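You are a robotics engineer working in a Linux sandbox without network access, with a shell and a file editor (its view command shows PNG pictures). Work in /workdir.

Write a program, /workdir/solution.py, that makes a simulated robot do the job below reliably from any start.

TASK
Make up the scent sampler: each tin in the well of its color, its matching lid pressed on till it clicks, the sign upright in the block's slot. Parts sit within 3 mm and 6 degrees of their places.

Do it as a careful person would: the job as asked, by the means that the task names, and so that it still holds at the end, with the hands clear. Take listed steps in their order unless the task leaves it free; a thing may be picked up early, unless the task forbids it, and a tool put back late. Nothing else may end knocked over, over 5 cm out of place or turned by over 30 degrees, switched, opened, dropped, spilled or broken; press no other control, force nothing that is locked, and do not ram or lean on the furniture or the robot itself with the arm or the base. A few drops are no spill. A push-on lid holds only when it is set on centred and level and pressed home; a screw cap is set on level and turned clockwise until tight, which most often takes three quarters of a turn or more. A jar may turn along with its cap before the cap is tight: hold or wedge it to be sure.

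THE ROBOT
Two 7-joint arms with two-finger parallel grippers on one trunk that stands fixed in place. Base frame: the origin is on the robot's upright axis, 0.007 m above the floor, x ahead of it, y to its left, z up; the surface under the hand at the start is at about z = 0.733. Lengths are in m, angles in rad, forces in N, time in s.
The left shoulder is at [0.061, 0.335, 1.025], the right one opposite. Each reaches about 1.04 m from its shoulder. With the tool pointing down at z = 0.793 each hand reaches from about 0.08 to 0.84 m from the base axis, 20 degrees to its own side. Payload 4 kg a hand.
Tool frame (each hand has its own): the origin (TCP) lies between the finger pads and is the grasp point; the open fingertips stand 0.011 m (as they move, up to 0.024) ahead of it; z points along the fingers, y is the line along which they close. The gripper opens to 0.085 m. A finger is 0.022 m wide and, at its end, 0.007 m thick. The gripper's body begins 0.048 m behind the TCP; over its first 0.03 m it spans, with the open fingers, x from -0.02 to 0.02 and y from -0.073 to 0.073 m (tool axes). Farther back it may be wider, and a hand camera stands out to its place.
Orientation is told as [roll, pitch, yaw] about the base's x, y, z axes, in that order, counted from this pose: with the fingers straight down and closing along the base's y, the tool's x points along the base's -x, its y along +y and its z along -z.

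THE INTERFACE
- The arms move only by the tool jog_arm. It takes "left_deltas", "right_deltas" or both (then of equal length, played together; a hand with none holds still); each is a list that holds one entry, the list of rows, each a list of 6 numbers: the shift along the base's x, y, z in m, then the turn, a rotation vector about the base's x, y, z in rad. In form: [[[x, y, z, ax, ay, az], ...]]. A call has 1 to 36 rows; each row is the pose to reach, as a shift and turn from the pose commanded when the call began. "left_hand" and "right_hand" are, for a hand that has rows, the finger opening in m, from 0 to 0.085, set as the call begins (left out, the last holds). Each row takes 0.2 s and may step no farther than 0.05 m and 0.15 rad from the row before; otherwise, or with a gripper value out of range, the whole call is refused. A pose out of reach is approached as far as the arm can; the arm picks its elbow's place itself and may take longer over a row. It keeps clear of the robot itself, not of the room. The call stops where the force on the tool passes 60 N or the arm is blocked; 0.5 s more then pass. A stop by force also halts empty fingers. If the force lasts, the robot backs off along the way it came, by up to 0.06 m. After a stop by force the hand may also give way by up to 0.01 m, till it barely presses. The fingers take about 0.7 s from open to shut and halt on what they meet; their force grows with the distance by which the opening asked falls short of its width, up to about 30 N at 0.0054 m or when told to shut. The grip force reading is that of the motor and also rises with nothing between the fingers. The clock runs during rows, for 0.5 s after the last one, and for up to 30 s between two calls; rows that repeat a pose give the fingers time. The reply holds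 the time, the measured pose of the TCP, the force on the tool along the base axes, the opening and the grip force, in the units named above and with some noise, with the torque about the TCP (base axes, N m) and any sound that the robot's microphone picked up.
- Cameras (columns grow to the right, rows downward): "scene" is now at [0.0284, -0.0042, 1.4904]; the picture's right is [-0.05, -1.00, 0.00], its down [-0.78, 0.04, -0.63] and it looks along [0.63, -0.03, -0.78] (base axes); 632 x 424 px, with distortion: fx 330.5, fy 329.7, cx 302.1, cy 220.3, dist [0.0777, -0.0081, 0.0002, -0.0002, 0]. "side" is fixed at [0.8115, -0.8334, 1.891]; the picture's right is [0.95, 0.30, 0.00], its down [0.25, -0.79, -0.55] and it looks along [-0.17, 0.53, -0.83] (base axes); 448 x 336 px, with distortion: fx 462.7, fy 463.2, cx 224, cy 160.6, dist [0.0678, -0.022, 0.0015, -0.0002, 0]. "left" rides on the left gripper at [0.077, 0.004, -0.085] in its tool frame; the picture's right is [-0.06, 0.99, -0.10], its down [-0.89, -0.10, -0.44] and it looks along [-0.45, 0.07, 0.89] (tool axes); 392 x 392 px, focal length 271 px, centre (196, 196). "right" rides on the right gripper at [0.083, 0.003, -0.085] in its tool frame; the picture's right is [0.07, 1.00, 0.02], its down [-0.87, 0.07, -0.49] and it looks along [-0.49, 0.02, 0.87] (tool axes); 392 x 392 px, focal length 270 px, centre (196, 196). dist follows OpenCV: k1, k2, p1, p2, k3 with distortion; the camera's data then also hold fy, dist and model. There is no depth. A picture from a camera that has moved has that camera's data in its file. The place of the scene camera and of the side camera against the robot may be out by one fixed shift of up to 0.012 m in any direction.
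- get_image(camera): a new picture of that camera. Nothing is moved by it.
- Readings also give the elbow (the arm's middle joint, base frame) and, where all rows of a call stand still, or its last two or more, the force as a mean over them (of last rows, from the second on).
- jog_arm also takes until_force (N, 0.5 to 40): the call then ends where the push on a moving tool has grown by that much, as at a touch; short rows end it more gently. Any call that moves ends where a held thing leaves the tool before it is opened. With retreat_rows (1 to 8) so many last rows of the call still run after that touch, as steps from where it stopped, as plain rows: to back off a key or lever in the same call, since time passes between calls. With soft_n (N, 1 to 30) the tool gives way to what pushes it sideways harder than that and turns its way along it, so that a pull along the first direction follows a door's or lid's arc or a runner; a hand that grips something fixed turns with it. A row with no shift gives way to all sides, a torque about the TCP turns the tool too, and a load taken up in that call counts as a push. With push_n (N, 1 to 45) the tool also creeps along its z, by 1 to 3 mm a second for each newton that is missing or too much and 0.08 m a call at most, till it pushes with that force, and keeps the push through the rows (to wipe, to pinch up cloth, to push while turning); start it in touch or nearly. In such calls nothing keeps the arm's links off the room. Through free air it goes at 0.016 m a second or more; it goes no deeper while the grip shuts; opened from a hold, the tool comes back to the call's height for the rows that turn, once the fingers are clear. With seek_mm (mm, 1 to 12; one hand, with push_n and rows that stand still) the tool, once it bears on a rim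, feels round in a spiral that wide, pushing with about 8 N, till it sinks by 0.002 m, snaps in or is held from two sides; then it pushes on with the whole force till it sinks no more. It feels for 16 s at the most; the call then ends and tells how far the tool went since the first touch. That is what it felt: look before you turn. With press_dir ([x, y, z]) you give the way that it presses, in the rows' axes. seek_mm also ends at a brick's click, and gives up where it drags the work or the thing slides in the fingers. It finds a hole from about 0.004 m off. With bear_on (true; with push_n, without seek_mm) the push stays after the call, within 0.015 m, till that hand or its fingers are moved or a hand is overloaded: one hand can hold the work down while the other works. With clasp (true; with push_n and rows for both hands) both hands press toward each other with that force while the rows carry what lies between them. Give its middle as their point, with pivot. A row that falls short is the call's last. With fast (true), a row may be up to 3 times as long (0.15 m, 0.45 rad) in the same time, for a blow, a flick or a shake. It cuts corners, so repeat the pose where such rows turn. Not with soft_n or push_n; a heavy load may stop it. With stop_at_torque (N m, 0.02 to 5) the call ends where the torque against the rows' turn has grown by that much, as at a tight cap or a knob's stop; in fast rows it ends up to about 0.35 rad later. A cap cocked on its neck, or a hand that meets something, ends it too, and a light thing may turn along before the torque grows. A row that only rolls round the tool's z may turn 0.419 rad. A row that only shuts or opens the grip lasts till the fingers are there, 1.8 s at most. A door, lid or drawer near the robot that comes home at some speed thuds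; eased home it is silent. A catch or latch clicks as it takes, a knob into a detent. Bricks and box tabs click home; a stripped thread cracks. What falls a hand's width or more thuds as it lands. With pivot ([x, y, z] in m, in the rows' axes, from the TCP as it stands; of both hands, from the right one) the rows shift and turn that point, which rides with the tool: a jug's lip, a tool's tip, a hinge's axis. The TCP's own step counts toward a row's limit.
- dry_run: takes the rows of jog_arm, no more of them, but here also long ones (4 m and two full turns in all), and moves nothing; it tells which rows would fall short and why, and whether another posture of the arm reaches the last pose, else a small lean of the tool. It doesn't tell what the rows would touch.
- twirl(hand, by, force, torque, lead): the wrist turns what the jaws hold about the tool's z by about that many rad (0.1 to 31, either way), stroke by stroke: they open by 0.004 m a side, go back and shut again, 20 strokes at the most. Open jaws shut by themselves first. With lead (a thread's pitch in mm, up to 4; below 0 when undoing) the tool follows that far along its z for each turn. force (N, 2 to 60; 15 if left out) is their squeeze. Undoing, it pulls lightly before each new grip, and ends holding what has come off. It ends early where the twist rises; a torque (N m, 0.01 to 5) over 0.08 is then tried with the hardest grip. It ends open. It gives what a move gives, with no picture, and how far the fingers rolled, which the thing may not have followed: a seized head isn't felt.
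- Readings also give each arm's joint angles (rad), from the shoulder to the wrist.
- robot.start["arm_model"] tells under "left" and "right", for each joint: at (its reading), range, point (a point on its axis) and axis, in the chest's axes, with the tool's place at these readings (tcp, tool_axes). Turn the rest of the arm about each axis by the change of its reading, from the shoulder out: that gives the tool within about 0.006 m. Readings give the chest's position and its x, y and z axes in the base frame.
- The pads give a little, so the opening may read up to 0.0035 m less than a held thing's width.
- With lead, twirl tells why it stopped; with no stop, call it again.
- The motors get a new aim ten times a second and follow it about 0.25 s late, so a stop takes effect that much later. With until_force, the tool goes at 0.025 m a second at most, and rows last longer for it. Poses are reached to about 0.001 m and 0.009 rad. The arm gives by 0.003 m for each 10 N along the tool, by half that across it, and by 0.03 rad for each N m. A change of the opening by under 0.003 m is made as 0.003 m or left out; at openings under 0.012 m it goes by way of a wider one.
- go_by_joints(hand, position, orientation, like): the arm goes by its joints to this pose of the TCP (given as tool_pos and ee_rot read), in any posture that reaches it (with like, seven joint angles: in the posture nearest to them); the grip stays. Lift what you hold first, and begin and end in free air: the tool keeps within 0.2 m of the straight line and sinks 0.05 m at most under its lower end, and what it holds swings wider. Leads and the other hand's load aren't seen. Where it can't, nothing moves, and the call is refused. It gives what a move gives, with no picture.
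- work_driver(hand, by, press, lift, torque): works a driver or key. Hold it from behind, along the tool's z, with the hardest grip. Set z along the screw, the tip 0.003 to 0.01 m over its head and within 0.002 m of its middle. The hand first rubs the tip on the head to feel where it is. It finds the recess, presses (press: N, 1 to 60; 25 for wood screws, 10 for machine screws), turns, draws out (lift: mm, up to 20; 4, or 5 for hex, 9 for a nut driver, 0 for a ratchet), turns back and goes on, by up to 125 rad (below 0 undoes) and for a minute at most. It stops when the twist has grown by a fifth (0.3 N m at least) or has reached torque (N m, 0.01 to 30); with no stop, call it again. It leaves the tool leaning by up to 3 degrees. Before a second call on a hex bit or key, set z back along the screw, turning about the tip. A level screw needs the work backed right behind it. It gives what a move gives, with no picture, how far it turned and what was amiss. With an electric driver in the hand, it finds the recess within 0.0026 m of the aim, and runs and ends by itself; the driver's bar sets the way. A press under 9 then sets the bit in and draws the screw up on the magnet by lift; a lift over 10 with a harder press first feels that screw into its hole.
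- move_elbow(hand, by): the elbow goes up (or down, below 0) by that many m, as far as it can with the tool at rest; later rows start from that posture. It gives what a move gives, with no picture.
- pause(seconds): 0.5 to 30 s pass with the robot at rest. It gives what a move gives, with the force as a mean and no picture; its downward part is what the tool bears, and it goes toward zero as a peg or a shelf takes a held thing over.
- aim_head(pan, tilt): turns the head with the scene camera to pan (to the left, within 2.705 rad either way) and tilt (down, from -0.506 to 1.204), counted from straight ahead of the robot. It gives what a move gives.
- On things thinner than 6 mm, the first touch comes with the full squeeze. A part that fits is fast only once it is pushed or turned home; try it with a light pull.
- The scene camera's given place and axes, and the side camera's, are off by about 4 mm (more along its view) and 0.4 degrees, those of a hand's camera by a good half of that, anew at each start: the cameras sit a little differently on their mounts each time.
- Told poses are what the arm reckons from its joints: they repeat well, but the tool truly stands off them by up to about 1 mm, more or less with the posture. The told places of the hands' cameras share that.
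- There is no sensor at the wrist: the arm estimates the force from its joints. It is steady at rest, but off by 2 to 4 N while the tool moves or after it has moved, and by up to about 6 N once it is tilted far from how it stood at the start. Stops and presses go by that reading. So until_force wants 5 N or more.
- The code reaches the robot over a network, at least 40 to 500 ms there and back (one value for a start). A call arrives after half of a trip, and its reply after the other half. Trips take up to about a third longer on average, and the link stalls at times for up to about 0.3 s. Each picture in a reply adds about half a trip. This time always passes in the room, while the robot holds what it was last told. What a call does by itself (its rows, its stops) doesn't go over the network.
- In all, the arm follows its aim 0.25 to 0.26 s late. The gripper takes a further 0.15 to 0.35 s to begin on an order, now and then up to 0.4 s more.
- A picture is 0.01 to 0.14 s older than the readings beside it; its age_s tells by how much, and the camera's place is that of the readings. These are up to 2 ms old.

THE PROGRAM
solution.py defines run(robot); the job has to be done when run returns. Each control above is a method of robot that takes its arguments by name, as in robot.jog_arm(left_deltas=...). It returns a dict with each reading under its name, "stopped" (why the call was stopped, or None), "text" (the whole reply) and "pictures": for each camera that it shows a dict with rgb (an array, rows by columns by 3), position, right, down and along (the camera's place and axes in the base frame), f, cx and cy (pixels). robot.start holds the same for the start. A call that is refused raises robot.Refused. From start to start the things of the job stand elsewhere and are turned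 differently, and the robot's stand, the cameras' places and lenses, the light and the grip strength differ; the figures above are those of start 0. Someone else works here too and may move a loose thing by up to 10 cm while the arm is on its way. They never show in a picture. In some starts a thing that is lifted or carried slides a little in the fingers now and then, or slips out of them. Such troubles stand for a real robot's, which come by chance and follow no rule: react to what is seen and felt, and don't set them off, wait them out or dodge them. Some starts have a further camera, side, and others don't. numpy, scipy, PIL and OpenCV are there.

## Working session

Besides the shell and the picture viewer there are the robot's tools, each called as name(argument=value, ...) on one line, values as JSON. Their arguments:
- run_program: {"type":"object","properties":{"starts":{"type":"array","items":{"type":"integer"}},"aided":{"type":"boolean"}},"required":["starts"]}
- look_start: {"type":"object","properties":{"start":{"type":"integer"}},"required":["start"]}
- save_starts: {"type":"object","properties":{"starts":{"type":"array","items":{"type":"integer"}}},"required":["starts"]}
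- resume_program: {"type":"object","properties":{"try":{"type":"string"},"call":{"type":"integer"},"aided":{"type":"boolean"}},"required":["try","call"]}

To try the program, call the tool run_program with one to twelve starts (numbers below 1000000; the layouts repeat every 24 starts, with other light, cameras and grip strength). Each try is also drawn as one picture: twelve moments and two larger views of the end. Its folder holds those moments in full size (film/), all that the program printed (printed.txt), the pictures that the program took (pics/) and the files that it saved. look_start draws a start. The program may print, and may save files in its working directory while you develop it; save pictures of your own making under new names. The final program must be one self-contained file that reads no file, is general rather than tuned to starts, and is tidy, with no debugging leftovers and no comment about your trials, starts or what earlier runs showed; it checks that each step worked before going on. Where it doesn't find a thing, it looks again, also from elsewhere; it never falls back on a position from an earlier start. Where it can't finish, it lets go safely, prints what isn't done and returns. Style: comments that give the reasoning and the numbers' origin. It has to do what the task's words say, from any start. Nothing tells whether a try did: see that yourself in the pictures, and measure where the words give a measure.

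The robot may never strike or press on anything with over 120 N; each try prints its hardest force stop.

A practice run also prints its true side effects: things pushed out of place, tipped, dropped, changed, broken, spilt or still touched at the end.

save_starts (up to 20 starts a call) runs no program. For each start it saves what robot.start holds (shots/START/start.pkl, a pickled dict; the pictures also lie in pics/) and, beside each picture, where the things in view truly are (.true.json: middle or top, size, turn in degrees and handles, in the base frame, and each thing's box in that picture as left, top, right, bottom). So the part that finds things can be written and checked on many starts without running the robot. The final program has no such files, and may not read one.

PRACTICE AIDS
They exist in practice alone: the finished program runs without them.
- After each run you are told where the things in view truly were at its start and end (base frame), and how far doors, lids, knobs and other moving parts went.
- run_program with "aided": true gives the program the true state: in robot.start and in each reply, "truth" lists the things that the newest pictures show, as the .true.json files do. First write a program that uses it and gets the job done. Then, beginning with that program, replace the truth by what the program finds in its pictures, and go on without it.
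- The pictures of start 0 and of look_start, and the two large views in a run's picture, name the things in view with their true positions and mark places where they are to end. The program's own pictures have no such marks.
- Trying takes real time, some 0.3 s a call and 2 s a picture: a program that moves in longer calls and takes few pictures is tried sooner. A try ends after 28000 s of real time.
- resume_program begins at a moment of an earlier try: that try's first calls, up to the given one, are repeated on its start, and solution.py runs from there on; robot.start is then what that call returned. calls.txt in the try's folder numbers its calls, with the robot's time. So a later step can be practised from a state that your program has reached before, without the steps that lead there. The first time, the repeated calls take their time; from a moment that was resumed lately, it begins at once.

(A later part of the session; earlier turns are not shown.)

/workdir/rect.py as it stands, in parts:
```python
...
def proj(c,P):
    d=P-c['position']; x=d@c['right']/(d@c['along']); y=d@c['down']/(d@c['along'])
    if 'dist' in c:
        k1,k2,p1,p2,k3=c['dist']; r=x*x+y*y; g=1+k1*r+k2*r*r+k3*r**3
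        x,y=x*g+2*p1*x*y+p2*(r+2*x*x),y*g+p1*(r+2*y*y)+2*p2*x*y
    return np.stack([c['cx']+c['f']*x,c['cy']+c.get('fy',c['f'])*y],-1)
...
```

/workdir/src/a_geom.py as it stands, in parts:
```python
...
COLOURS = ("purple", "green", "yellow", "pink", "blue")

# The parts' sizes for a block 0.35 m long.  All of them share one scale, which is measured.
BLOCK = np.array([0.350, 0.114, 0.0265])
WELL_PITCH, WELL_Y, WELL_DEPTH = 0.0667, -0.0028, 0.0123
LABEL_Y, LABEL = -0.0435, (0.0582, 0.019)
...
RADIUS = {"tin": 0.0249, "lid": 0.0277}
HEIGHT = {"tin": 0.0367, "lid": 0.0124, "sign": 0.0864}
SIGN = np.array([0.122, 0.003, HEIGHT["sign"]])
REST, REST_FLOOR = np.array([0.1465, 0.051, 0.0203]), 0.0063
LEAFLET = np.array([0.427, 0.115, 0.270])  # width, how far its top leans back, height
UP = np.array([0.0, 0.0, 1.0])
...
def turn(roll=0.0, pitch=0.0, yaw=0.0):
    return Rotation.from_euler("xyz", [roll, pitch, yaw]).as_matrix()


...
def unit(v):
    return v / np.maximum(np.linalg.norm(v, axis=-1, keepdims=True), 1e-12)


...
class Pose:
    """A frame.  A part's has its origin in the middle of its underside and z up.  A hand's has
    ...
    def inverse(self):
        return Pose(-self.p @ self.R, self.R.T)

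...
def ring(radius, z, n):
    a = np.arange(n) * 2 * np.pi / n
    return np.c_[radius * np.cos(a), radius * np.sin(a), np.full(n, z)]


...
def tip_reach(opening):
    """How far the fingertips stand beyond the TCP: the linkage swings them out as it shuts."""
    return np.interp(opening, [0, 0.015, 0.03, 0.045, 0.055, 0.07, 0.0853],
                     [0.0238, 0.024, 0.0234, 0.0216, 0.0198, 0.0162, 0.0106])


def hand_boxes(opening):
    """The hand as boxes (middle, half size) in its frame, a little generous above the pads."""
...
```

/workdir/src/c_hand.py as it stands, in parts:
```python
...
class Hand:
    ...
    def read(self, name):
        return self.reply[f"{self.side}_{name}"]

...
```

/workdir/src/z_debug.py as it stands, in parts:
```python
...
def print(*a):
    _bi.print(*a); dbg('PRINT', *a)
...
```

View /workdir/tmp/z.png

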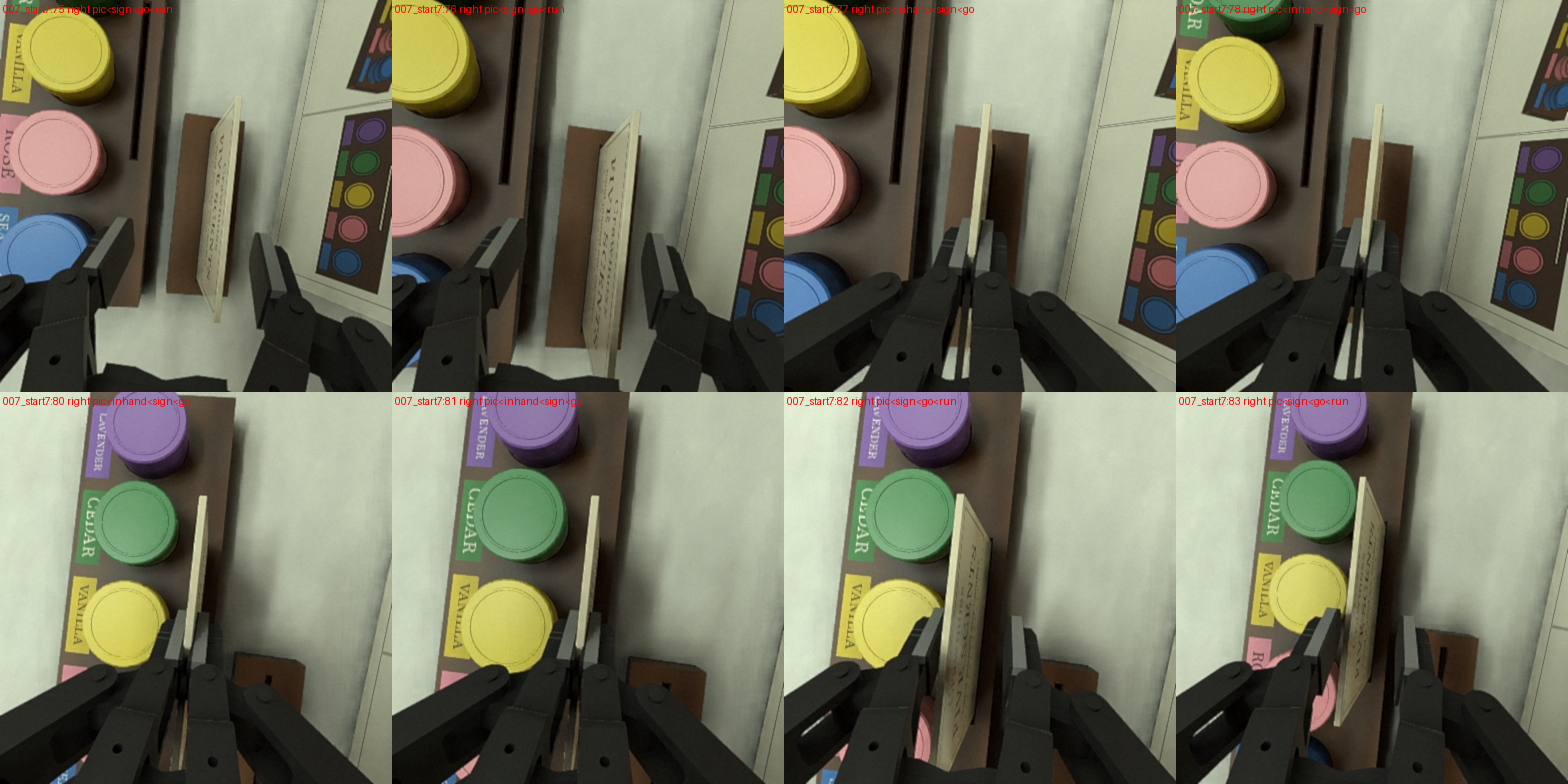

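```bash
cd /workdir; cat > data.py <<'EOF'
import pickle,glob,cv2,numpy as np
def load(d):
    L=pickle.load(open(d+'/log.pkl','rb'))
    for l in L: l['pic']['rgb']=cv2.imdecode(l['pic']['rgb'],1)
    return L
def runs(*pats): return [d for p in pats for d in sorted(glob.glob('runs/'+p+'*'))]
EOF
cat > t_col.py <<'EOF'
from data import *; from rect import proj
import json,collections
S=collections.defaultdict(list)
def white(p):
    a=p['rgb'].reshape(-1,3).astype(float); sat=1-a.min(1)/np.maximum(a.max(1),1); b=a[(sat<0.3)&(a.max(1)>70)]
    b=b[b.sum(1)>np.median(b.sum(1))]; return np.median(b,0)
def add(p,things,w,cam):
    im=cv2.blur(p['rgb'].astype(np.float32),(3,3))/w.astype(np.float32); hsv=cv2.cvtColor(im,cv2.COLOR_RGB2HSV)
    for t in things:
        n=t['name']; P=np.r_[t['centre'][:2],t['foot_top_z'][1]]; a=np.radians(t['yaw']); u=np.array([np.cos(a),np.sin(a),0]); v=np.array([-u[1],u[0],0])
        if 'block' in n: P=P+u*0.11+v*0.04; k='brown'
        elif 'tin' in n: P=P+[0.008,0.008,0]; k=n.split()[0]
        elif n=='sampler sign' and cam=='scene': P[2]-=0.062; k='sign'
        else: continue
        q=proj(p,P).astype(int)
        if 0<=q[0]<im.shape[1] and 0<=q[1]<(200 if cam!='scene' else 400) or (cam!='scene' and 160<q[0]<210 and 0<q[1]<270 and k!='brown'): S[k,cam=='scene'].append(hsv[q[1],q[0]])
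for d in runs('006','007'):
    L=load(d); W={}
    ws=collections.defaultdict(list)
    for l in L:
        if l['cam']=='side': continue
        w=W.setdefault(l['cam'],white(l['pic'])); ws[l['cam']].append(white(l['pic']))
        add(l['pic'],[l['T'][n] for n in l['fresh']],w,l['cam'])
    print(d,*[(c,W[c].astype(int).tolist(),np.round(np.std(np.array(v)/np.array(v)[:,1:2],0),3).tolist()[::2],int(np.min(v,0)[1]),int(np.max(v,0)[1])) for c,v in ws.items() if c!='scene'])
for i in range(24):
    d=pickle.load(open(f'shots/{i}/start.pkl','rb'))
    for c in('scene','left','right'):
        add(d['pictures'][c],json.load(open(f'shots/{i}/pics/000_{c}.true.json'))['things'],white(d['pictures'][c]),c)
np.set_printoptions(precision=2,suppress=True,linewidth=200)
for k in sorted(S):
    a=np.array(S[k]); print(k,len(a),*np.percentile(a,[3,10,50,90,97],axis=0).T)
EOF
python3 t_col.py; python3 - <<'EOF'
from data import *
out=[]
for d in runs('007_start13','007_start18','007_start20'):
    L=load(d); im=L[3]['pic']['rgb'][190:350]; out.append(cv2.resize((255*(im/255.)**0.7).astype(np.uint8),None,fx=3,fy=3,interpolation=cv2.INTER_CUBIC)[:400])
cv2.imwrite('tmp/z.png',np.vstack(out[:2])[...,::-1])
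EOF
```

```text
runs/006_start1 ('left', [185, 198, 186], [0.005, 0.004], 182, 252) ('right', [205, 179, 183], [0.025, 0.021], 143, 208)
runs/006_start8 ('left', [208, 200, 180], [0.003, 0.003], 166, 212) ('right', [148, 139, 141], [0.006, 0.004], 126, 170)
runs/007_start13 ('left', [207, 188, 161], [0.003, 0.004], 165, 209) ('right', [218, 190, 184], [0.011, 0.017], 143, 192)
runs/007_start18 ('left', [215, 223, 172], [0.007, 0.017], 200, 255) ('right', [206, 196, 158], [0.004, 0.003], 152, 204)
runs/007_start2 ('left', [140, 138, 141], [0.004, 0.006], 106, 143) ('right', [119, 133, 123], [0.008, 0.007], 113, 146)
runs/007_start20 ('left', [215, 207, 176], [0.004, 0.003], 191, 230) ('right', [207, 204, 172], [0.005, 0.007], 150, 251)
runs/007_start21 ('left', [139, 140, 134], [0.009, 0.007], 125, 176) ('right', [145, 151, 133], [0.012, 0.01], 128, 168)
runs/007_start3 ('left', [185, 180, 174], [0.003, 0.003], 162, 202) ('right', [197, 185, 174], [0.001, 0.001], 185, 189)
runs/007_start7 ('left', [231, 225, 220], [0.003, 0.006], 154, 245) ('right', [199, 208, 184], [0.011, 0.004], 179, 228)
('blue', False) 161 [210.53 212.04 215.75 218.57 219.74] [0.46 0.5  0.64 0.68 0.7 ] [0.59 0.66 0.87 1.13 1.19]
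('blue', True) 82 [209.51 210.33 214.29 218.   222.65] [0.08 0.33 0.65 0.72 0.73] [0.43 0.64 0.85 1.12 1.25]
('brown', False) 78 [12.64 15.85 21.81 28.26 29.78] [0.15 0.23 0.42 0.53 0.55] [0.22 0.25 0.32 0.41 0.49]
('brown', True) 41 [ 16.34  17.53  21.71  28.6  327.01] [0.09 0.34 0.45 0.52 0.53] [0.32 0.33 0.38 0.49 0.8 ]
('green', False) 231 [119.53 123.2  130.49 135.77 137.7 ] [0.2  0.27 0.39 0.46 0.49] [0.41 0.47 0.65 0.89 1.01]
('green', True) 82 [109.81 116.02 122.36 131.63 135.38] [0.04 0.21 0.42 0.49 0.52] [0.39 0.49 0.59 0.77 0.84]
('pink', False) 175 [332.48 333.59 341.43 347.98 350.87] [0.26 0.31 0.37 0.42 0.44] [0.69 0.77 0.97 1.26 1.45]
('pink', True) 82 [325.72 332.44 340.17 348.53 351.7 ] [0.05 0.18 0.36 0.41 0.42] [0.29 0.68 0.97 1.25 1.35]
('purple', False) 140 [260.48 261.29 263.57 266.09 267.35] [0.35 0.38 0.46 0.5  0.52] [0.55 0.6  0.81 1.05 1.17]
('purple', True) 82 [230.98 260.17 264.09 267.23 271.43] [0.06 0.24 0.45 0.5  0.53] [0.31 0.6  0.77 1.01 1.15]
('sign', True) 41 [25.54 27.68 40.24 49.01 51.94] [0.08 0.1  0.13 0.34 0.55] [0.52 0.64 0.78 0.93 1.11]
('yellow', False) 213 [44.62 45.83 49.82 52.58 55.51] [0.46 0.49 0.65 0.75 0.81] [0.71 0.78 1.   1.24 1.28]
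('yellow', True) 82 [44.2  45.67 48.74 52.21 53.43] [0.23 0.5  0.65 0.76 0.8 ] [0.66 0.75 0.94 1.23 1.32]
```

View /workdir/tmp/z.png

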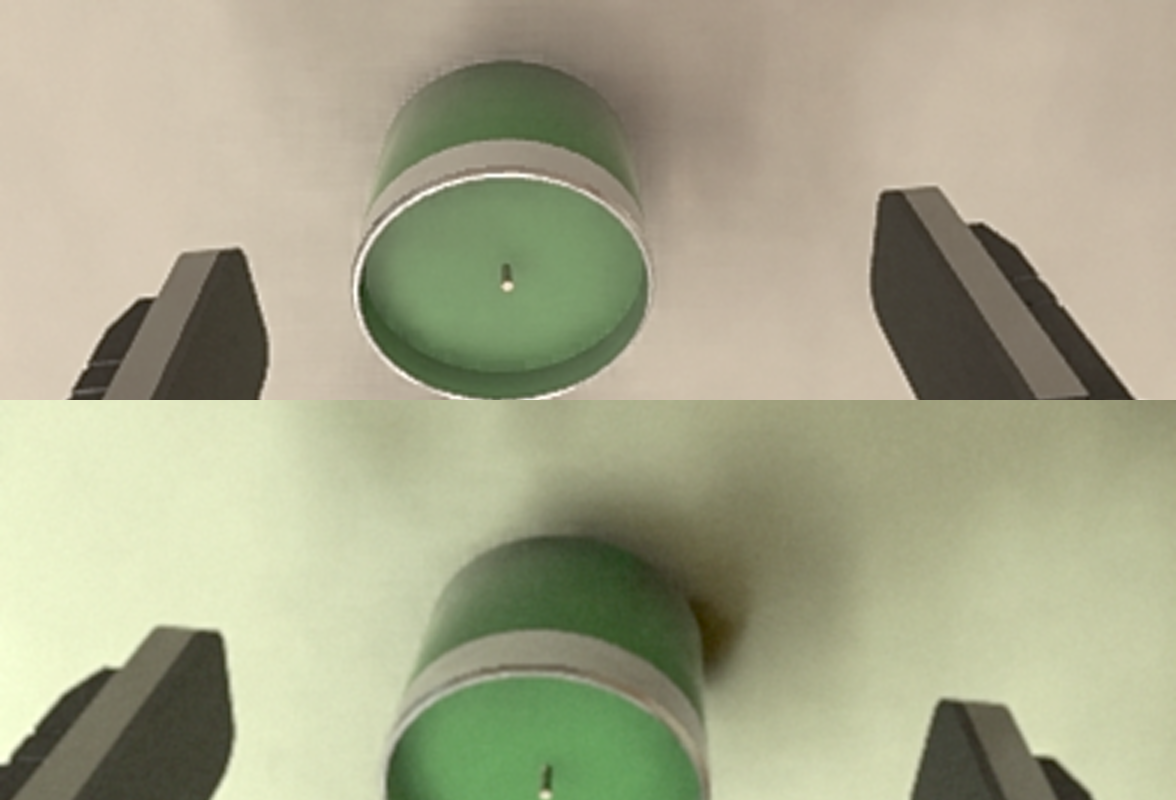

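```bash
cd /workdir; cat > src/b_see.py <<'EOF'

# ------------------------------------------------------------------------------------ seeing

# Hue, its half range (degrees) and least saturation, once the table top is balanced to white.
TINTS = {"purple": (266, 24, 0.2), "green": (128, 45, 0.17), "yellow": (53, 16, 0.33),
         "pink": (337, 24, 0.17), "blue": (212, 24, 0.25), "wood": (19, 21, 0.17)}


def ramp(value, middle, width):
    return np.clip(0.5 + (value - middle) / width, 0, 1)


def table_white(rgb):
    """The table's colour: the brighter half of the pixels that are nearly grey."""
    pixels = rgb[::2, ::2].reshape(-1, 3).astype(np.float32)
    saturation = 1 - pixels.min(1) / np.maximum(pixels.max(1), 1)
    pale = pixels[(saturation <= max(0.33, np.percentile(saturation, 25)))]
    pale = pale[pale.sum(1) >= 0.5 * np.percentile(pale.sum(1), 95)]
    return np.median(pale[pale.sum(1) >= np.median(pale.sum(1))], axis=0)


def camera_pose(picture):
    axes = np.column_stack([picture["right"], picture["down"], picture["along"]])
    return Pose(np.array(picture["position"]), Rotation.from_matrix(axes).as_matrix())


class View:
    """A picture with its camera, and for each pixel how much it looks like each material."""

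    def __init__(self, picture, camera, white):
        self.picture, self.camera = picture, camera
        self.rgb = picture["rgb"].astype(np.float32) / white
        hue, sat, value = cv2.split(cv2.cvtColor(cv2.GaussianBlur(self.rgb, (0, 0), 0.7),
                                                 cv2.COLOR_RGB2HSV))
        self.maps = {}
        for name, (middle, half, least) in TINTS.items():
            off = np.abs((hue - middle + 180) % 360 - 180)
            self.maps[name] = ramp(-off, -half, 8) * ramp(sat, least, 0.14)
        for name in COLOURS:  # the hue of what is nearly black is only noise
            self.maps[name] *= ramp(value * sat, 0.05, 0.04)
        self.maps["wood"] *= ramp(-value, -0.68, 0.15)
        self.maps["paint"] = np.max([self.maps[name] for name in COLOURS], axis=0)
        self.maps["pale"] = ramp(-sat, -0.24, 0.12) * ramp(value, 0.36, 0.14)
        self.maps["dark"] = ramp(-value, -0.45, 0.3)
        self.hidden = np.zeros(value.shape, np.uint8)

    def project(self, points):
        """Pixel indices (column, row) of points in the base frame."""
        local, lens = self.camera.inverse()(points), self.picture
        xy = local[..., :2] / np.maximum(local[..., 2:], 0.01)
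        if lens.get("dist") is not None:
            k1, k2, p1, p2, k3 = lens["dist"]
            x, y, r = xy[..., 0], xy[..., 1], np.minimum((xy ** 2).sum(-1), 4)
            gain = 1 + r * (k1 + r * (k2 + r * k3))
            xy = np.stack([x * gain + 2 * p1 * x * y + p2 * (r + 2 * x * x),
                           y * gain + 2 * p2 * x * y + p1 * (r + 2 * y * y)], -1)
        return xy * (lens["f"], lens.get("fy", lens["f"])) + (lens["cx"] - 0.5, lens["cy"] - 0.5)

    def sample(self, image, pixels, beyond=0.0):
        image = self.maps[image] if isinstance(image, str) else image
        return ndimage.map_coordinates(image, [pixels[..., 1], pixels[..., 0]], order=1,
                                       cval=beyond, output=np.float32)

    def sees(self, pixels):
        return self.sample(self.hidden, pixels, beyond=1) == 0

    def cover(self, corners, grow=0):
        """The mask of the pixels that a convex body covers."""
        mask = np.zeros_like(self.hidden)
        hull = cv2.convexHull(np.round(self.project(corners) * 16).astype(np.int32))
        cv2.fillConvexPoly(mask, hull, 1, shift=4)
        return cv2.dilate(mask, np.ones((2 * grow + 1,) * 2, np.uint8))

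    def hide(self, corners, grow=2):
        self.hidden |= self.cover(corners, grow)


def box(size, foot=(0, 0, 0)):
    """The corners of a box, given the middle of its underside."""
    return np.array([(x, y, z) for x in (-0.5, 0.5) for y in (-0.5, 0.5) for z in (0, 1)]) * size + foot


def drum(radius, low, high):
    return np.vstack([ring(radius, low, 40), ring(radius, high, 40)])


def well(index):
    """The middle of a well's floor in the block's frame."""
    return np.array([(index - 2) * WELL_PITCH, WELL_Y, BLOCK[2] - WELL_DEPTH])


def label(index):
    return np.array([(index - 2) * WELL_PITCH, LABEL_Y, BLOCK[2]])


def body(kind):
    """The corners of a thing's convex hull."""
    if kind in RADIUS:
        return drum(RADIUS[kind], 0, HEIGHT[kind])
    if kind == "leaflet":
        return LEAFLET * [(-0.5, 0, 0), (0.5, 0, 0), (0.5, 1, 1), (-0.5, 1, 1)]
    return box({"block": BLOCK, "sign": SIGN, "rest": REST}[kind])


def shapes_of(kind, colour=None):
    """What a thing looks like: convex shapes, each with the material inside and outside its
    outline (None: anything but the other one)."""
    if kind == "tin":  # the wax within the rim, the painted wall, and the bare band between them
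        r, h = RADIUS["tin"], HEIGHT["tin"]
        return [(ring(r - TIN_WALL, h, 40), colour, None), (drum(r, 0, h - TIN_BAND), colour, None),
                (drum(r, h - TIN_BAND, h), None, colour)]
    if kind == "lid":
        return [(body("lid"), colour, None)]
    if kind == "block":
        return [(body("block"), "wood", "pale")] + [
            (box((*LABEL, 0), label(i)), "paint", "wood") for i in range(5)]
    return [(body(kind), "wood", "pale") if kind == "rest" else (body(kind), "pale", None)]


def outline(view, corners, spacing=3.0):
    """Points along a convex body's outline, with the outward normals in the picture."""
    pixels = view.project(corners)
    order = cv2.convexHull(pixels.astype(np.float32), returnPoints=False).ravel()
    order = np.r_[order, order[0]]
    sides = np.diff(pixels[order], axis=0)
    run = np.r_[0, np.cumsum(np.minimum(np.linalg.norm(sides, axis=1), 600) + 1e-6)]
    at = (np.arange(n := max(int(run[-1] / spacing), 24)) + 0.5) * run[-1] / n
    i = np.searchsorted(run, at) - 1
    share = ((at - run[i]) / (run[i + 1] - run[i]))[:, None]
    points = corners[order[i]] * (1 - share) + corners[order[i + 1]] * share
    normals = unit(sides[i, ::-1] * (1, -1))
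    away = ((view.project(points) - pixels[order[:-1]].mean(0)) * normals).sum(1)
    return points, normals * np.where(away < 0, -1, 1)[:, None]


def find_edges(view, pixels, normals, inside, outside, reach):
    """For each outline point, how far along its normal the picture steps from the one material to
    the other (NaN where it doesn't).  The materials pick the edge, the colour gradient places it."""
    steps = np.arange(-reach - 2, reach + 2.01, 0.5)
    line = pixels[:, None] + steps[:, None] * normals[:, None]
    within = view.sample(inside, line) if inside else 1 - view.sample(outside, line)
    without = view.sample(outside, line) if outside else 1 - within
    rgb = np.stack([view.sample(view.rgb[..., c], line) for c in range(3)], -1)
    slope = np.linalg.norm(rgb[:, 5:-3] - rgb[:, 3:-5], axis=2)
    seen, steps = view.sees(line), steps[4:-4]
    match = within[:, :-8] * without[:, 8:] * seen[:, :-8] * seen[:, 8:]
    best = np.argmax(slope * match * np.exp(-0.5 * (steps / reach) ** 2), axis=1)
    rows = np.arange(len(pixels))
    near = np.clip(best[:, None] + np.arange(-2, 3), 0, len(steps) - 1)
    weight = slope[rows[:, None], near] ** 2 + 1e-9
    offset = (steps[near] * weight).sum(1) / weight.sum(1)
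    return np.where((match[rows, best] > 0.3) & (slope[rows, best] > 0.02), offset, np.nan)


@dataclass
class Fit:
    pose: Pose
    scale: float
    matched: int  # outline points that lie on an edge of the picture
    share: float  # and their share of those in sight


def fit(view, shapes, pose, scale, doubt, reaches=(8, 4, 2, 2)):
    """Move a model till its outlines lie on the picture's edges.  `doubt` is how far the first guess
    may be out: along and about the model's x, y and z, then in scale; zero holds a value fixed."""
    doubt = np.array(doubt, float)
    free = np.flatnonzero(doubt)

    def placed(x):
        change = np.zeros(7)
        change[free] = x * doubt[free]
        return pose @ Pose(change[:3], turn(*change[3:6])), scale * (1 + change[6])

    x = np.zeros(len(free))
    for reach in reaches:
        at, size = placed(x)
        found, in_sight = [], 0
        for corners, inside, outside in shapes:
            points, normals = outline(view, at(corners * size))
            pixels = view.project(points)
            offset = find_edges(view, pixels, normals, inside, outside, reach)
            edges = np.c_[at.inverse()(points) / size, normals, (pixels * normals).sum(1) + offset]
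            found.append(edges[np.isfinite(offset)])
            in_sight += view.sees(pixels).sum()
        found = np.vstack(found)
        if len(found) < 8:
            return Fit(pose, scale, 0, 0.0)

        def misses(x):
            at, size = placed(x)
            return (view.project(at(found[:, :3] * size)) * found[:, 3:5]).sum(1) - found[:, 5]

        for _ in range(4):
            miss = misses(x)
            slopes = np.column_stack([(misses(x + 0.01 * e) - miss) / 0.01 for e in np.eye(len(x))])
            # Stray edges count little.  Neighbouring points share their errors, so that each is
            # worth about as much as a measurement to one pixel.
            weighted = slopes.T / (1 + (miss / (0.3 * reach)) ** 2)
            x = x - np.linalg.solve(weighted @ slopes + np.eye(len(x)), weighted @ miss + x)
    matched = int((np.abs(misses(x)) < 1.0).sum())
    return Fit(*placed(x), matched, matched / max(in_sight, 1))

EOF
sed -i 's/^SIGN = np.array/TIN_WALL, TIN_BAND = 0.0008, 0.008\nSIGN = np.array/' src/a_geom.py
cat > lib.py <<'EOF'
from data import *
for f in ('a_geom','b_see'): exec(open(f'src/{f}.py').read())
np.set_printoptions(precision=2,suppress=True,linewidth=200)
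def hand_of(l): s=l['state']; return Pose(np.array(s[l['cam']+'_tool_pos']),turn(*s[l['cam']+'_ee_rot']))
def true_pose(t): return Pose(np.r_[t['centre'][:2],t['foot_top_z'][0]],turn(yaw=np.radians(t['yaw'])))
def draw(view,items,k=2,gamma=0.7):
    im=cv2.resize((255*(view.picture['rgb']/255.)**gamma).astype(np.uint8),None,fx=k,fy=k,interpolation=cv2.INTER_CUBIC)
    for shapes,pose,scale in items:
        for c,a,b in shapes:
            P,N=outline(view,pose(c*scale)); q=view.project(P); o=find_edges(view,q,N,a,b,2)
            for u,oo,s in zip(q,o,view.sees(q)):
                if np.abs(u).max()<2000: cv2.circle(im,tuple(np.round((u+0.5)*k-0.5).astype(int).tolist()),1,(0,255,0) if abs(oo)<1 else (255,0,0) if s else (0,0,255),-1)
    return im
def show(ims,n=3):
    ims=list(ims)+[np.zeros_like(ims[0])]*(-len(ims)%n)
    cv2.imwrite('tmp/z.png',np.vstack([np.hstack(ims[i:i+n]) for i in range(0,len(ims),n)])[...,::-1])
EOF
cat > t_bundle.py <<'EOF'
# offline: bundle-adjust each hand camera's mount on the block, to measure the block's and the pads' geometry
from lib import *
from scipy.optimize import least_squares
import sys
res={}
for d in runs('006','007'):
  L=load(d)
  for cam in('left','right'):
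    ls=[l for l in L if l['cam']==cam]; w=table_white(ls[1]['pic']['rgb']); B0=true_pose(L[0]['T']['sampler block']); s0=L[0]['T']['sampler block']['size'][0]/0.35
    Ms=[hand_of(l).inverse()@camera_pose(l['pic']) for l in ls]; M=Pose(np.median([m.p for m in Ms],0),Rotation.from_matrix([m.R for m in Ms]).mean().as_matrix())
    ls=[l for l in ls if l['T']['sampler block']['centre']==L[0]['T']['sampler block']['centre'] and np.linalg.norm(hand_of(l).p[:2]-B0.p[:2])<0.25]
    if len(ls)<12: continue
    V=[]
    for l in ls:
        v=View(l['pic'],camera_pose(l['pic']),w); v.c0=v.camera; H=v.c0@M.inverse()
        for c,h in zip(*hand_boxes(l['state'][cam+'_width'])):
            if c[2]<0.05 and abs(c[1])>0.001: v.hide(H(box(2*h,c-UP*h[2])),8)
        V.append(v)
    def un(x): return Pose(x[:3],turn(*x[3:6])),B0@Pose(x[6:9],turn(yaw=x[9])),s0*(1+x[10])
    x=np.zeros(16); sg=np.array([.003]*3+[.005]*3+[.001]*3+[.01,.002]+[.001]*5)
    def adj(P,k,x):
        P=P.copy()
        if k>0: c=label(k-1); P[:,0]+=(k-3)*x[11]+(P[:,0]-c[0])/LABEL[0]*x[13]; P[:,1]+=x[12]+(P[:,1]-c[1])/LABEL[1]*x[14]
        else: P[:,1]*=1+x[15]/BLOCK[1]
        return P
    for reach in(12,6,3,2):
        C,B,s=un(x); F=[]
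        for v in V:
            v.camera=v.c0@C
            for k,(c,a,b) in enumerate(shapes_of('block')):
                P,N=outline(v,B(c*s),6); P=B.inverse()(P)/s; q=v.project(B(adj(P,k,x)*s)); o=find_edges(v,q,N,a,b,reach); ok=np.isfinite(o)
                if ok.any(): F.append((v,k,P[ok],N[ok],((q*N).sum(1)+o)[ok]))
        def f(y):
            x=y*sg; C,B,s=un(x); r=[y*3]
            for v in V: v.camera=v.c0@C
            for v,k,P,N,t in F: r.append((v.project(B(adj(P,k,x)*s))*N).sum(1)-t)
            return np.concatenate(r)
        r=least_squares(f,x/sg,loss='soft_l1',f_scale=0.25*reach,max_nfev=8); x=r.x*sg
    print(d[5:],cam,len(V),'mount',x[:6]*1e3,'blk',x[6:11]*1e3,'geo',x[11:]*1e3,round(np.median(np.abs(r.fun)),2),flush=True)
    res[d,cam]=(M.p,M.R,x)
pickle.dump(res,open('tmp/bundle.pkl','wb')); print(np.mean([r[2] for r in res.values()],0)*1e3)
EOF
time python3 t_bundle.py
```

```text
006_start1 left 19 mount [ 1.99 -1.09  0.87 -2.14 -2.12 -1.48] blk [-0.93  0.08  0.05  4.94 -0.2 ] geo [ 0.48 -0.25 -0.99 -0.5  -0.21] 0.14
006_start1 right 49 mount [ 1.03 -0.54  7.51 -3.14  5.95 -0.06] blk [-0.51  0.58  0.1   3.8  -3.18] geo [ 0.65 -0.24 -0.5  -0.14 -0.61] 0.19
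006_start8 left 37 mount [-1.9  -0.51 -2.58 -1.46 -0.95 -1.13] blk [ 0.3  -0.1  -0.08  4.7  -7.04] geo [ 0.75 -0.67 -0.49 -0.05 -0.4 ] 0.27
006_start8 right 18 mount [ 3.49  0.67 -1.9  -4.7   1.44  0.35] blk [ 0.49  0.23 -0.05  3.33 -5.15] geo [ 0.59 -0.66 -0.76 -0.14 -0.38] 0.25
007_start13 right 45 mount [-2.01  3.15 -4.23  4.3   2.31  5.76] blk [ 0.11  0.85 -0.1  -5.61 -0.63] geo [ 0.61 -0.3  -0.85 -0.42 -0.13] 0.19
007_start18 left 31 mount [-0.87 -1.3   0.35 -1.35  8.79 -0.85] blk [-0.82 -0.49  0.1  -2.29 -0.94] geo [ 0.55 -0.27 -0.86 -0.34 -0.44] 0.27
007_start18 right 39 mount [-1.41  1.49 -2.99  2.33  0.93  0.69] blk [-0.04 -0.5   0.04 -1.36 -1.93] geo [ 0.53 -0.47 -0.72 -0.2  -0.14] 0.28
007_start2 left 27 mount [-1.34 -1.27 -1.81 -2.1   0.91  0.98] blk [-1.04 -0.94 -0.03  0.01 -2.88] geo [ 0.66 -0.24 -0.44 -0.11 -0.56] 0.22
007_start2 right 24 mount [ 0.07 -0.3   0.46  0.75  2.19  3.61] blk [-0.52 -0.36  0.07  0.9  -0.18] geo [ 0.53 -0.29 -0.96 -0.44 -0.23] 0.19
007_start20 right 52 mount [-0.49 -0.28  0.67 -0.71 -2.47  1.9 ] blk [ 0.7  -0.17  0.06 -1.66 -2.53] geo [ 0.61 -0.35 -0.66 -0.17 -0.29] 0.2
007_start7 left 23 mount [-1.71  1.91  1.61  1.27  3.63 -0.94] blk [ 0.06  0.61  0.05  6.55 -3.66] geo [ 0.59 -0.4  -0.95 -0.41 -0.29] 0.25
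007_start7 right 33 mount [ -3.65  11.97 -47.9    0.05   3.67   1.67] blk [12.11  0.41 48.78  5.92 -2.37] geo [ 0.57 -0.3  -0.75 -0.26 -0.24] 0.26
[-0.57  1.16 -4.16 -0.58  2.02  0.87  0.83  0.02  4.08  1.6  -2.56  0.59 -0.37 -0.74 -0.26 -0.33]
real	0m22.966s
user	0m34.279s
sys	0m0.543s
```

```bash
cd /workdir; python3 - <<'EOF'
s=open('src/a_geom.py').read()
a=s.index("# The parts' sizes"); b=s.index("UP = ")
s=s[:a]+'''# The kit's proportions, measured from pictures.  All its parts share one scale, which is found anew.
BLOCK = np.array([0.344, 0.112, 0.026])
WELL_PITCH, WELL_Y, WELL_DEPTH = 0.066, -0.002, 0.012
LABEL_Y, LABEL = -0.043, (0.0564, 0.0184)
SLOT_Y, SLOT_DEPTH = 0.0435, 0.012
RADIUS = {"tin": 0.0245, "lid": 0.0272}
HEIGHT = {"tin": 0.036, "lid": 0.0122, "sign": 0.085}
TIN_WALL, TIN_BAND = 0.0008, 0.008  # the rim's thickness; the height of the bare band below it
SIGN = np.array([0.12, 0.003, HEIGHT["sign"]])
REST, REST_FLOOR = np.array([0.144, 0.05, 0.02]), 0.006  # the stand in which the sign waits
LEAFLET = np.array([0.42, 0.13, 0.265])  # width, how far its top leans back, height

'''+s[b:]
open('src/a_geom.py','w').write(s)
s=open('src/b_see.py').read()
s=s.replace('''        mask = np.zeros_like(self.hidden)
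        hull = cv2.convexHull(np.round(self.project(corners) * 16).astype(np.int32))
        cv2.fillConvexPoly(mask, hull, 1, shift=4)
''','''        mask, corners = np.zeros_like(self.hidden), self.in_front(corners)
        if len(corners):
            hull = cv2.convexHull(np.round(self.project(corners) * 16).astype(np.int32))
            cv2.fillConvexPoly(mask, hull, 1, shift=4)
''')
s=s.replace('''    def sample(self, image''','''    def in_front(self, corners):
        """The corners of that part of a convex body which lies in front of the lens."""
        depth = self.camera.inverse()(corners)[:, 2] - 0.03
        cuts = [a + (b - a) * da / (da - db)
                for a, da in zip(corners[depth > 0], depth[depth > 0])
                for b, db in zip(corners[depth <= 0], depth[depth <= 0])]
        return np.vstack([corners[depth > 0], *cuts])

    def sample(self, image''')
s=s.replace('''    pixels = view.project(corners)
    order =''','''    corners = view.in_front(corners)
    if not len(corners):
        return np.zeros((0, 3)), np.zeros((0, 2))
    pixels = view.project(corners)
    order =''')
s=s.replace('''    share = ((at - run[i]) / (run[i + 1] - run[i]))[:, None]
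    points = corners[order[i]] * (1 - share) + corners[order[i + 1]] * share
''','''    share = (at - run[i]) / (run[i + 1] - run[i])
    depth = view.camera.inverse()(corners)[:, 2]  # even steps in the picture, not in space
    a, b = ((1 - share) / depth[order[i]])[:, None], (share / depth[order[i + 1]])[:, None]
    points = (corners[order[i]] * a + corners[order[i + 1]] * b) / (a + b)
''').replace("np.minimum(np.linalg.norm(sides, axis=1), 600)","np.linalg.norm(sides, axis=1)")
s=s.replace('''            pixels = view.project(points)
            offset = find_edges(view, pixels, normals, inside, outside, reach)''','''            pixels = view.project(points)
            seen = view.sees(pixels)
            points, normals, pixels = points[seen], normals[seen], pixels[seen]
            offset = find_edges(view, pixels, normals, inside, outside, reach)''').replace("in_sight += view.sees(pixels).sum()","in_sight += seen.sum()")
open('src/b_see.py','w').write(s)
EOF
sed -i 's#\[0\]/0.35#[0]/0.344#' t_bundle.py src/x_aided.py; python3 t_bundle.py | tail -2
cat > t_pad.py <<'EOF'
from lib import *
R=pickle.load(open('tmp/bundle.pkl','rb')); acc=[]; ims=[]
U,Vv=np.meshgrid(np.arange(-0.1,0.1,0.000125),np.arange(0.06,-0.06,-0.000125))
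def pads(w): 
    return [(box((0.022,0.0063,0.0375),(0,s*(w/2+0.00315),-tip_reach(w))),'dark',None) for s in(-1,1)]
for (d,cam),(mp,mR,x) in R.items():
    L=load(d); ls=[l for l in L if l['cam']==cam]; w=table_white(ls[1]['pic']['rgb']); M=Pose(mp,mR); C=Pose(x[:3],turn(*x[3:6]))
    B=true_pose(L[0]['T']['sampler block'])@Pose(x[6:9],turn(yaw=x[9])); s=L[0]['T']['sampler block']['size'][0]/0.344*(1+x[10])
    for l in ls:
        v=View(l['pic'],camera_pose(l['pic'])@C,w); c=B.inverse()(v.camera.p)
        if abs(c[0])<0.1 and abs(c[1])<0.05 and (l is ls[0]):
            q=v.project(B(s*np.stack([U,Vv,U*0+BLOCK[2]],-1))).astype(np.float32); acc.append(cv2.remap(v.rgb,q[...,0],q[...,1],cv2.INTER_CUBIC))
    l=ls[1]; v=View(l['pic'],M@C,w); wd=l['state'][cam+'_width']
    for sg in(-1,1): v.hide(box((0.024,0.03,0.05),(0,sg*(wd/2+0.021),-tip_reach(wd)+0.003)),1); v.hide(box((0.03,0.04,0.03),(0,sg*(wd/2+0.015),-tip_reach(wd)+0.034)),1)
    f=fit(v,pads(wd),Pose(np.zeros(3)),1,[.003,.003,.003,0,0,0,.01]); print(d[5:],cam,wd,f.pose.p*1e3,round(f.scale,4),f.matched,round(f.share,2)); ims.append(draw(v,[(pads(wd),f.pose,f.scale)])[400:])
a=np.median(acc,0); a=(255*np.clip(a,0,1)**0.6).astype(np.uint8)
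for y in(0.0435,-0.002): a[int(round((0.06-y)/0.000125)),::6]=255
for i in(1,2,3): cv2.circle(a,(int(round((0.1+(i-2)*.066)/0.000125)),int(0.062/0.000125)),int(0.0275/0.000125),(255,255,255),1)
b=np.hstack(ims[:2]); cv2.imwrite('tmp/z.png',np.vstack([a[:760,:1568],b])[...,::-1])
EOF
python3 t_pad.py
```

```text
007_start7 right 33 mount [ -3.18  11.02 -43.58   0.19   3.26   1.33] blk [10.99  0.4  44.54  5.9  -2.35] geo [ 0.11 -0.06  0.04  0.01 -0.18] 0.26
[-0.54  1.02 -3.76 -0.72  2.02  0.86  0.75  0.02  3.74  1.58 -2.51  0.13 -0.11  0.06  0.01 -0.3 ]
006_start1 left 0.0852 [-0.35 -0.14 -0.01] 1.0003 58 0.76
006_start1 right 0.0852 [ 0.   -0.48 -1.24] 0.9989 60 0.74
006_start8 left 0.0851 [-0.9  -0.28  0.25] 1.0011 52 0.8
006_start8 right 0.0851 [-0.72 -0.39  0.01] 1.0007 53 0.67
007_start13 right 0.0853 [-0.27 -0.25 -0.95] 0.9993 56 0.73
007_start18 left 0.085 [-0.28 -0.42  0.51] 1.0007 67 0.76
007_start18 right 0.085 [-0.42 -0.11  0.05] 1.0004 60 0.75
007_start2 left 0.0853 [-0.89 -0.42 -1.43] 0.9994 56 0.77
007_start2 right 0.0853 [-0.5   0.14 -0.53] 0.9999 56 0.66
007_start20 right 0.0853 [-0.49 -0.23 -0.94] 0.9996 64 0.77
007_start7 left 0.0851 [-0.65 -0.78  0.09] 1.0006 49 0.57
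007_start7 right 0.0851 [0. 0. 0.] 1 0 0.0
```

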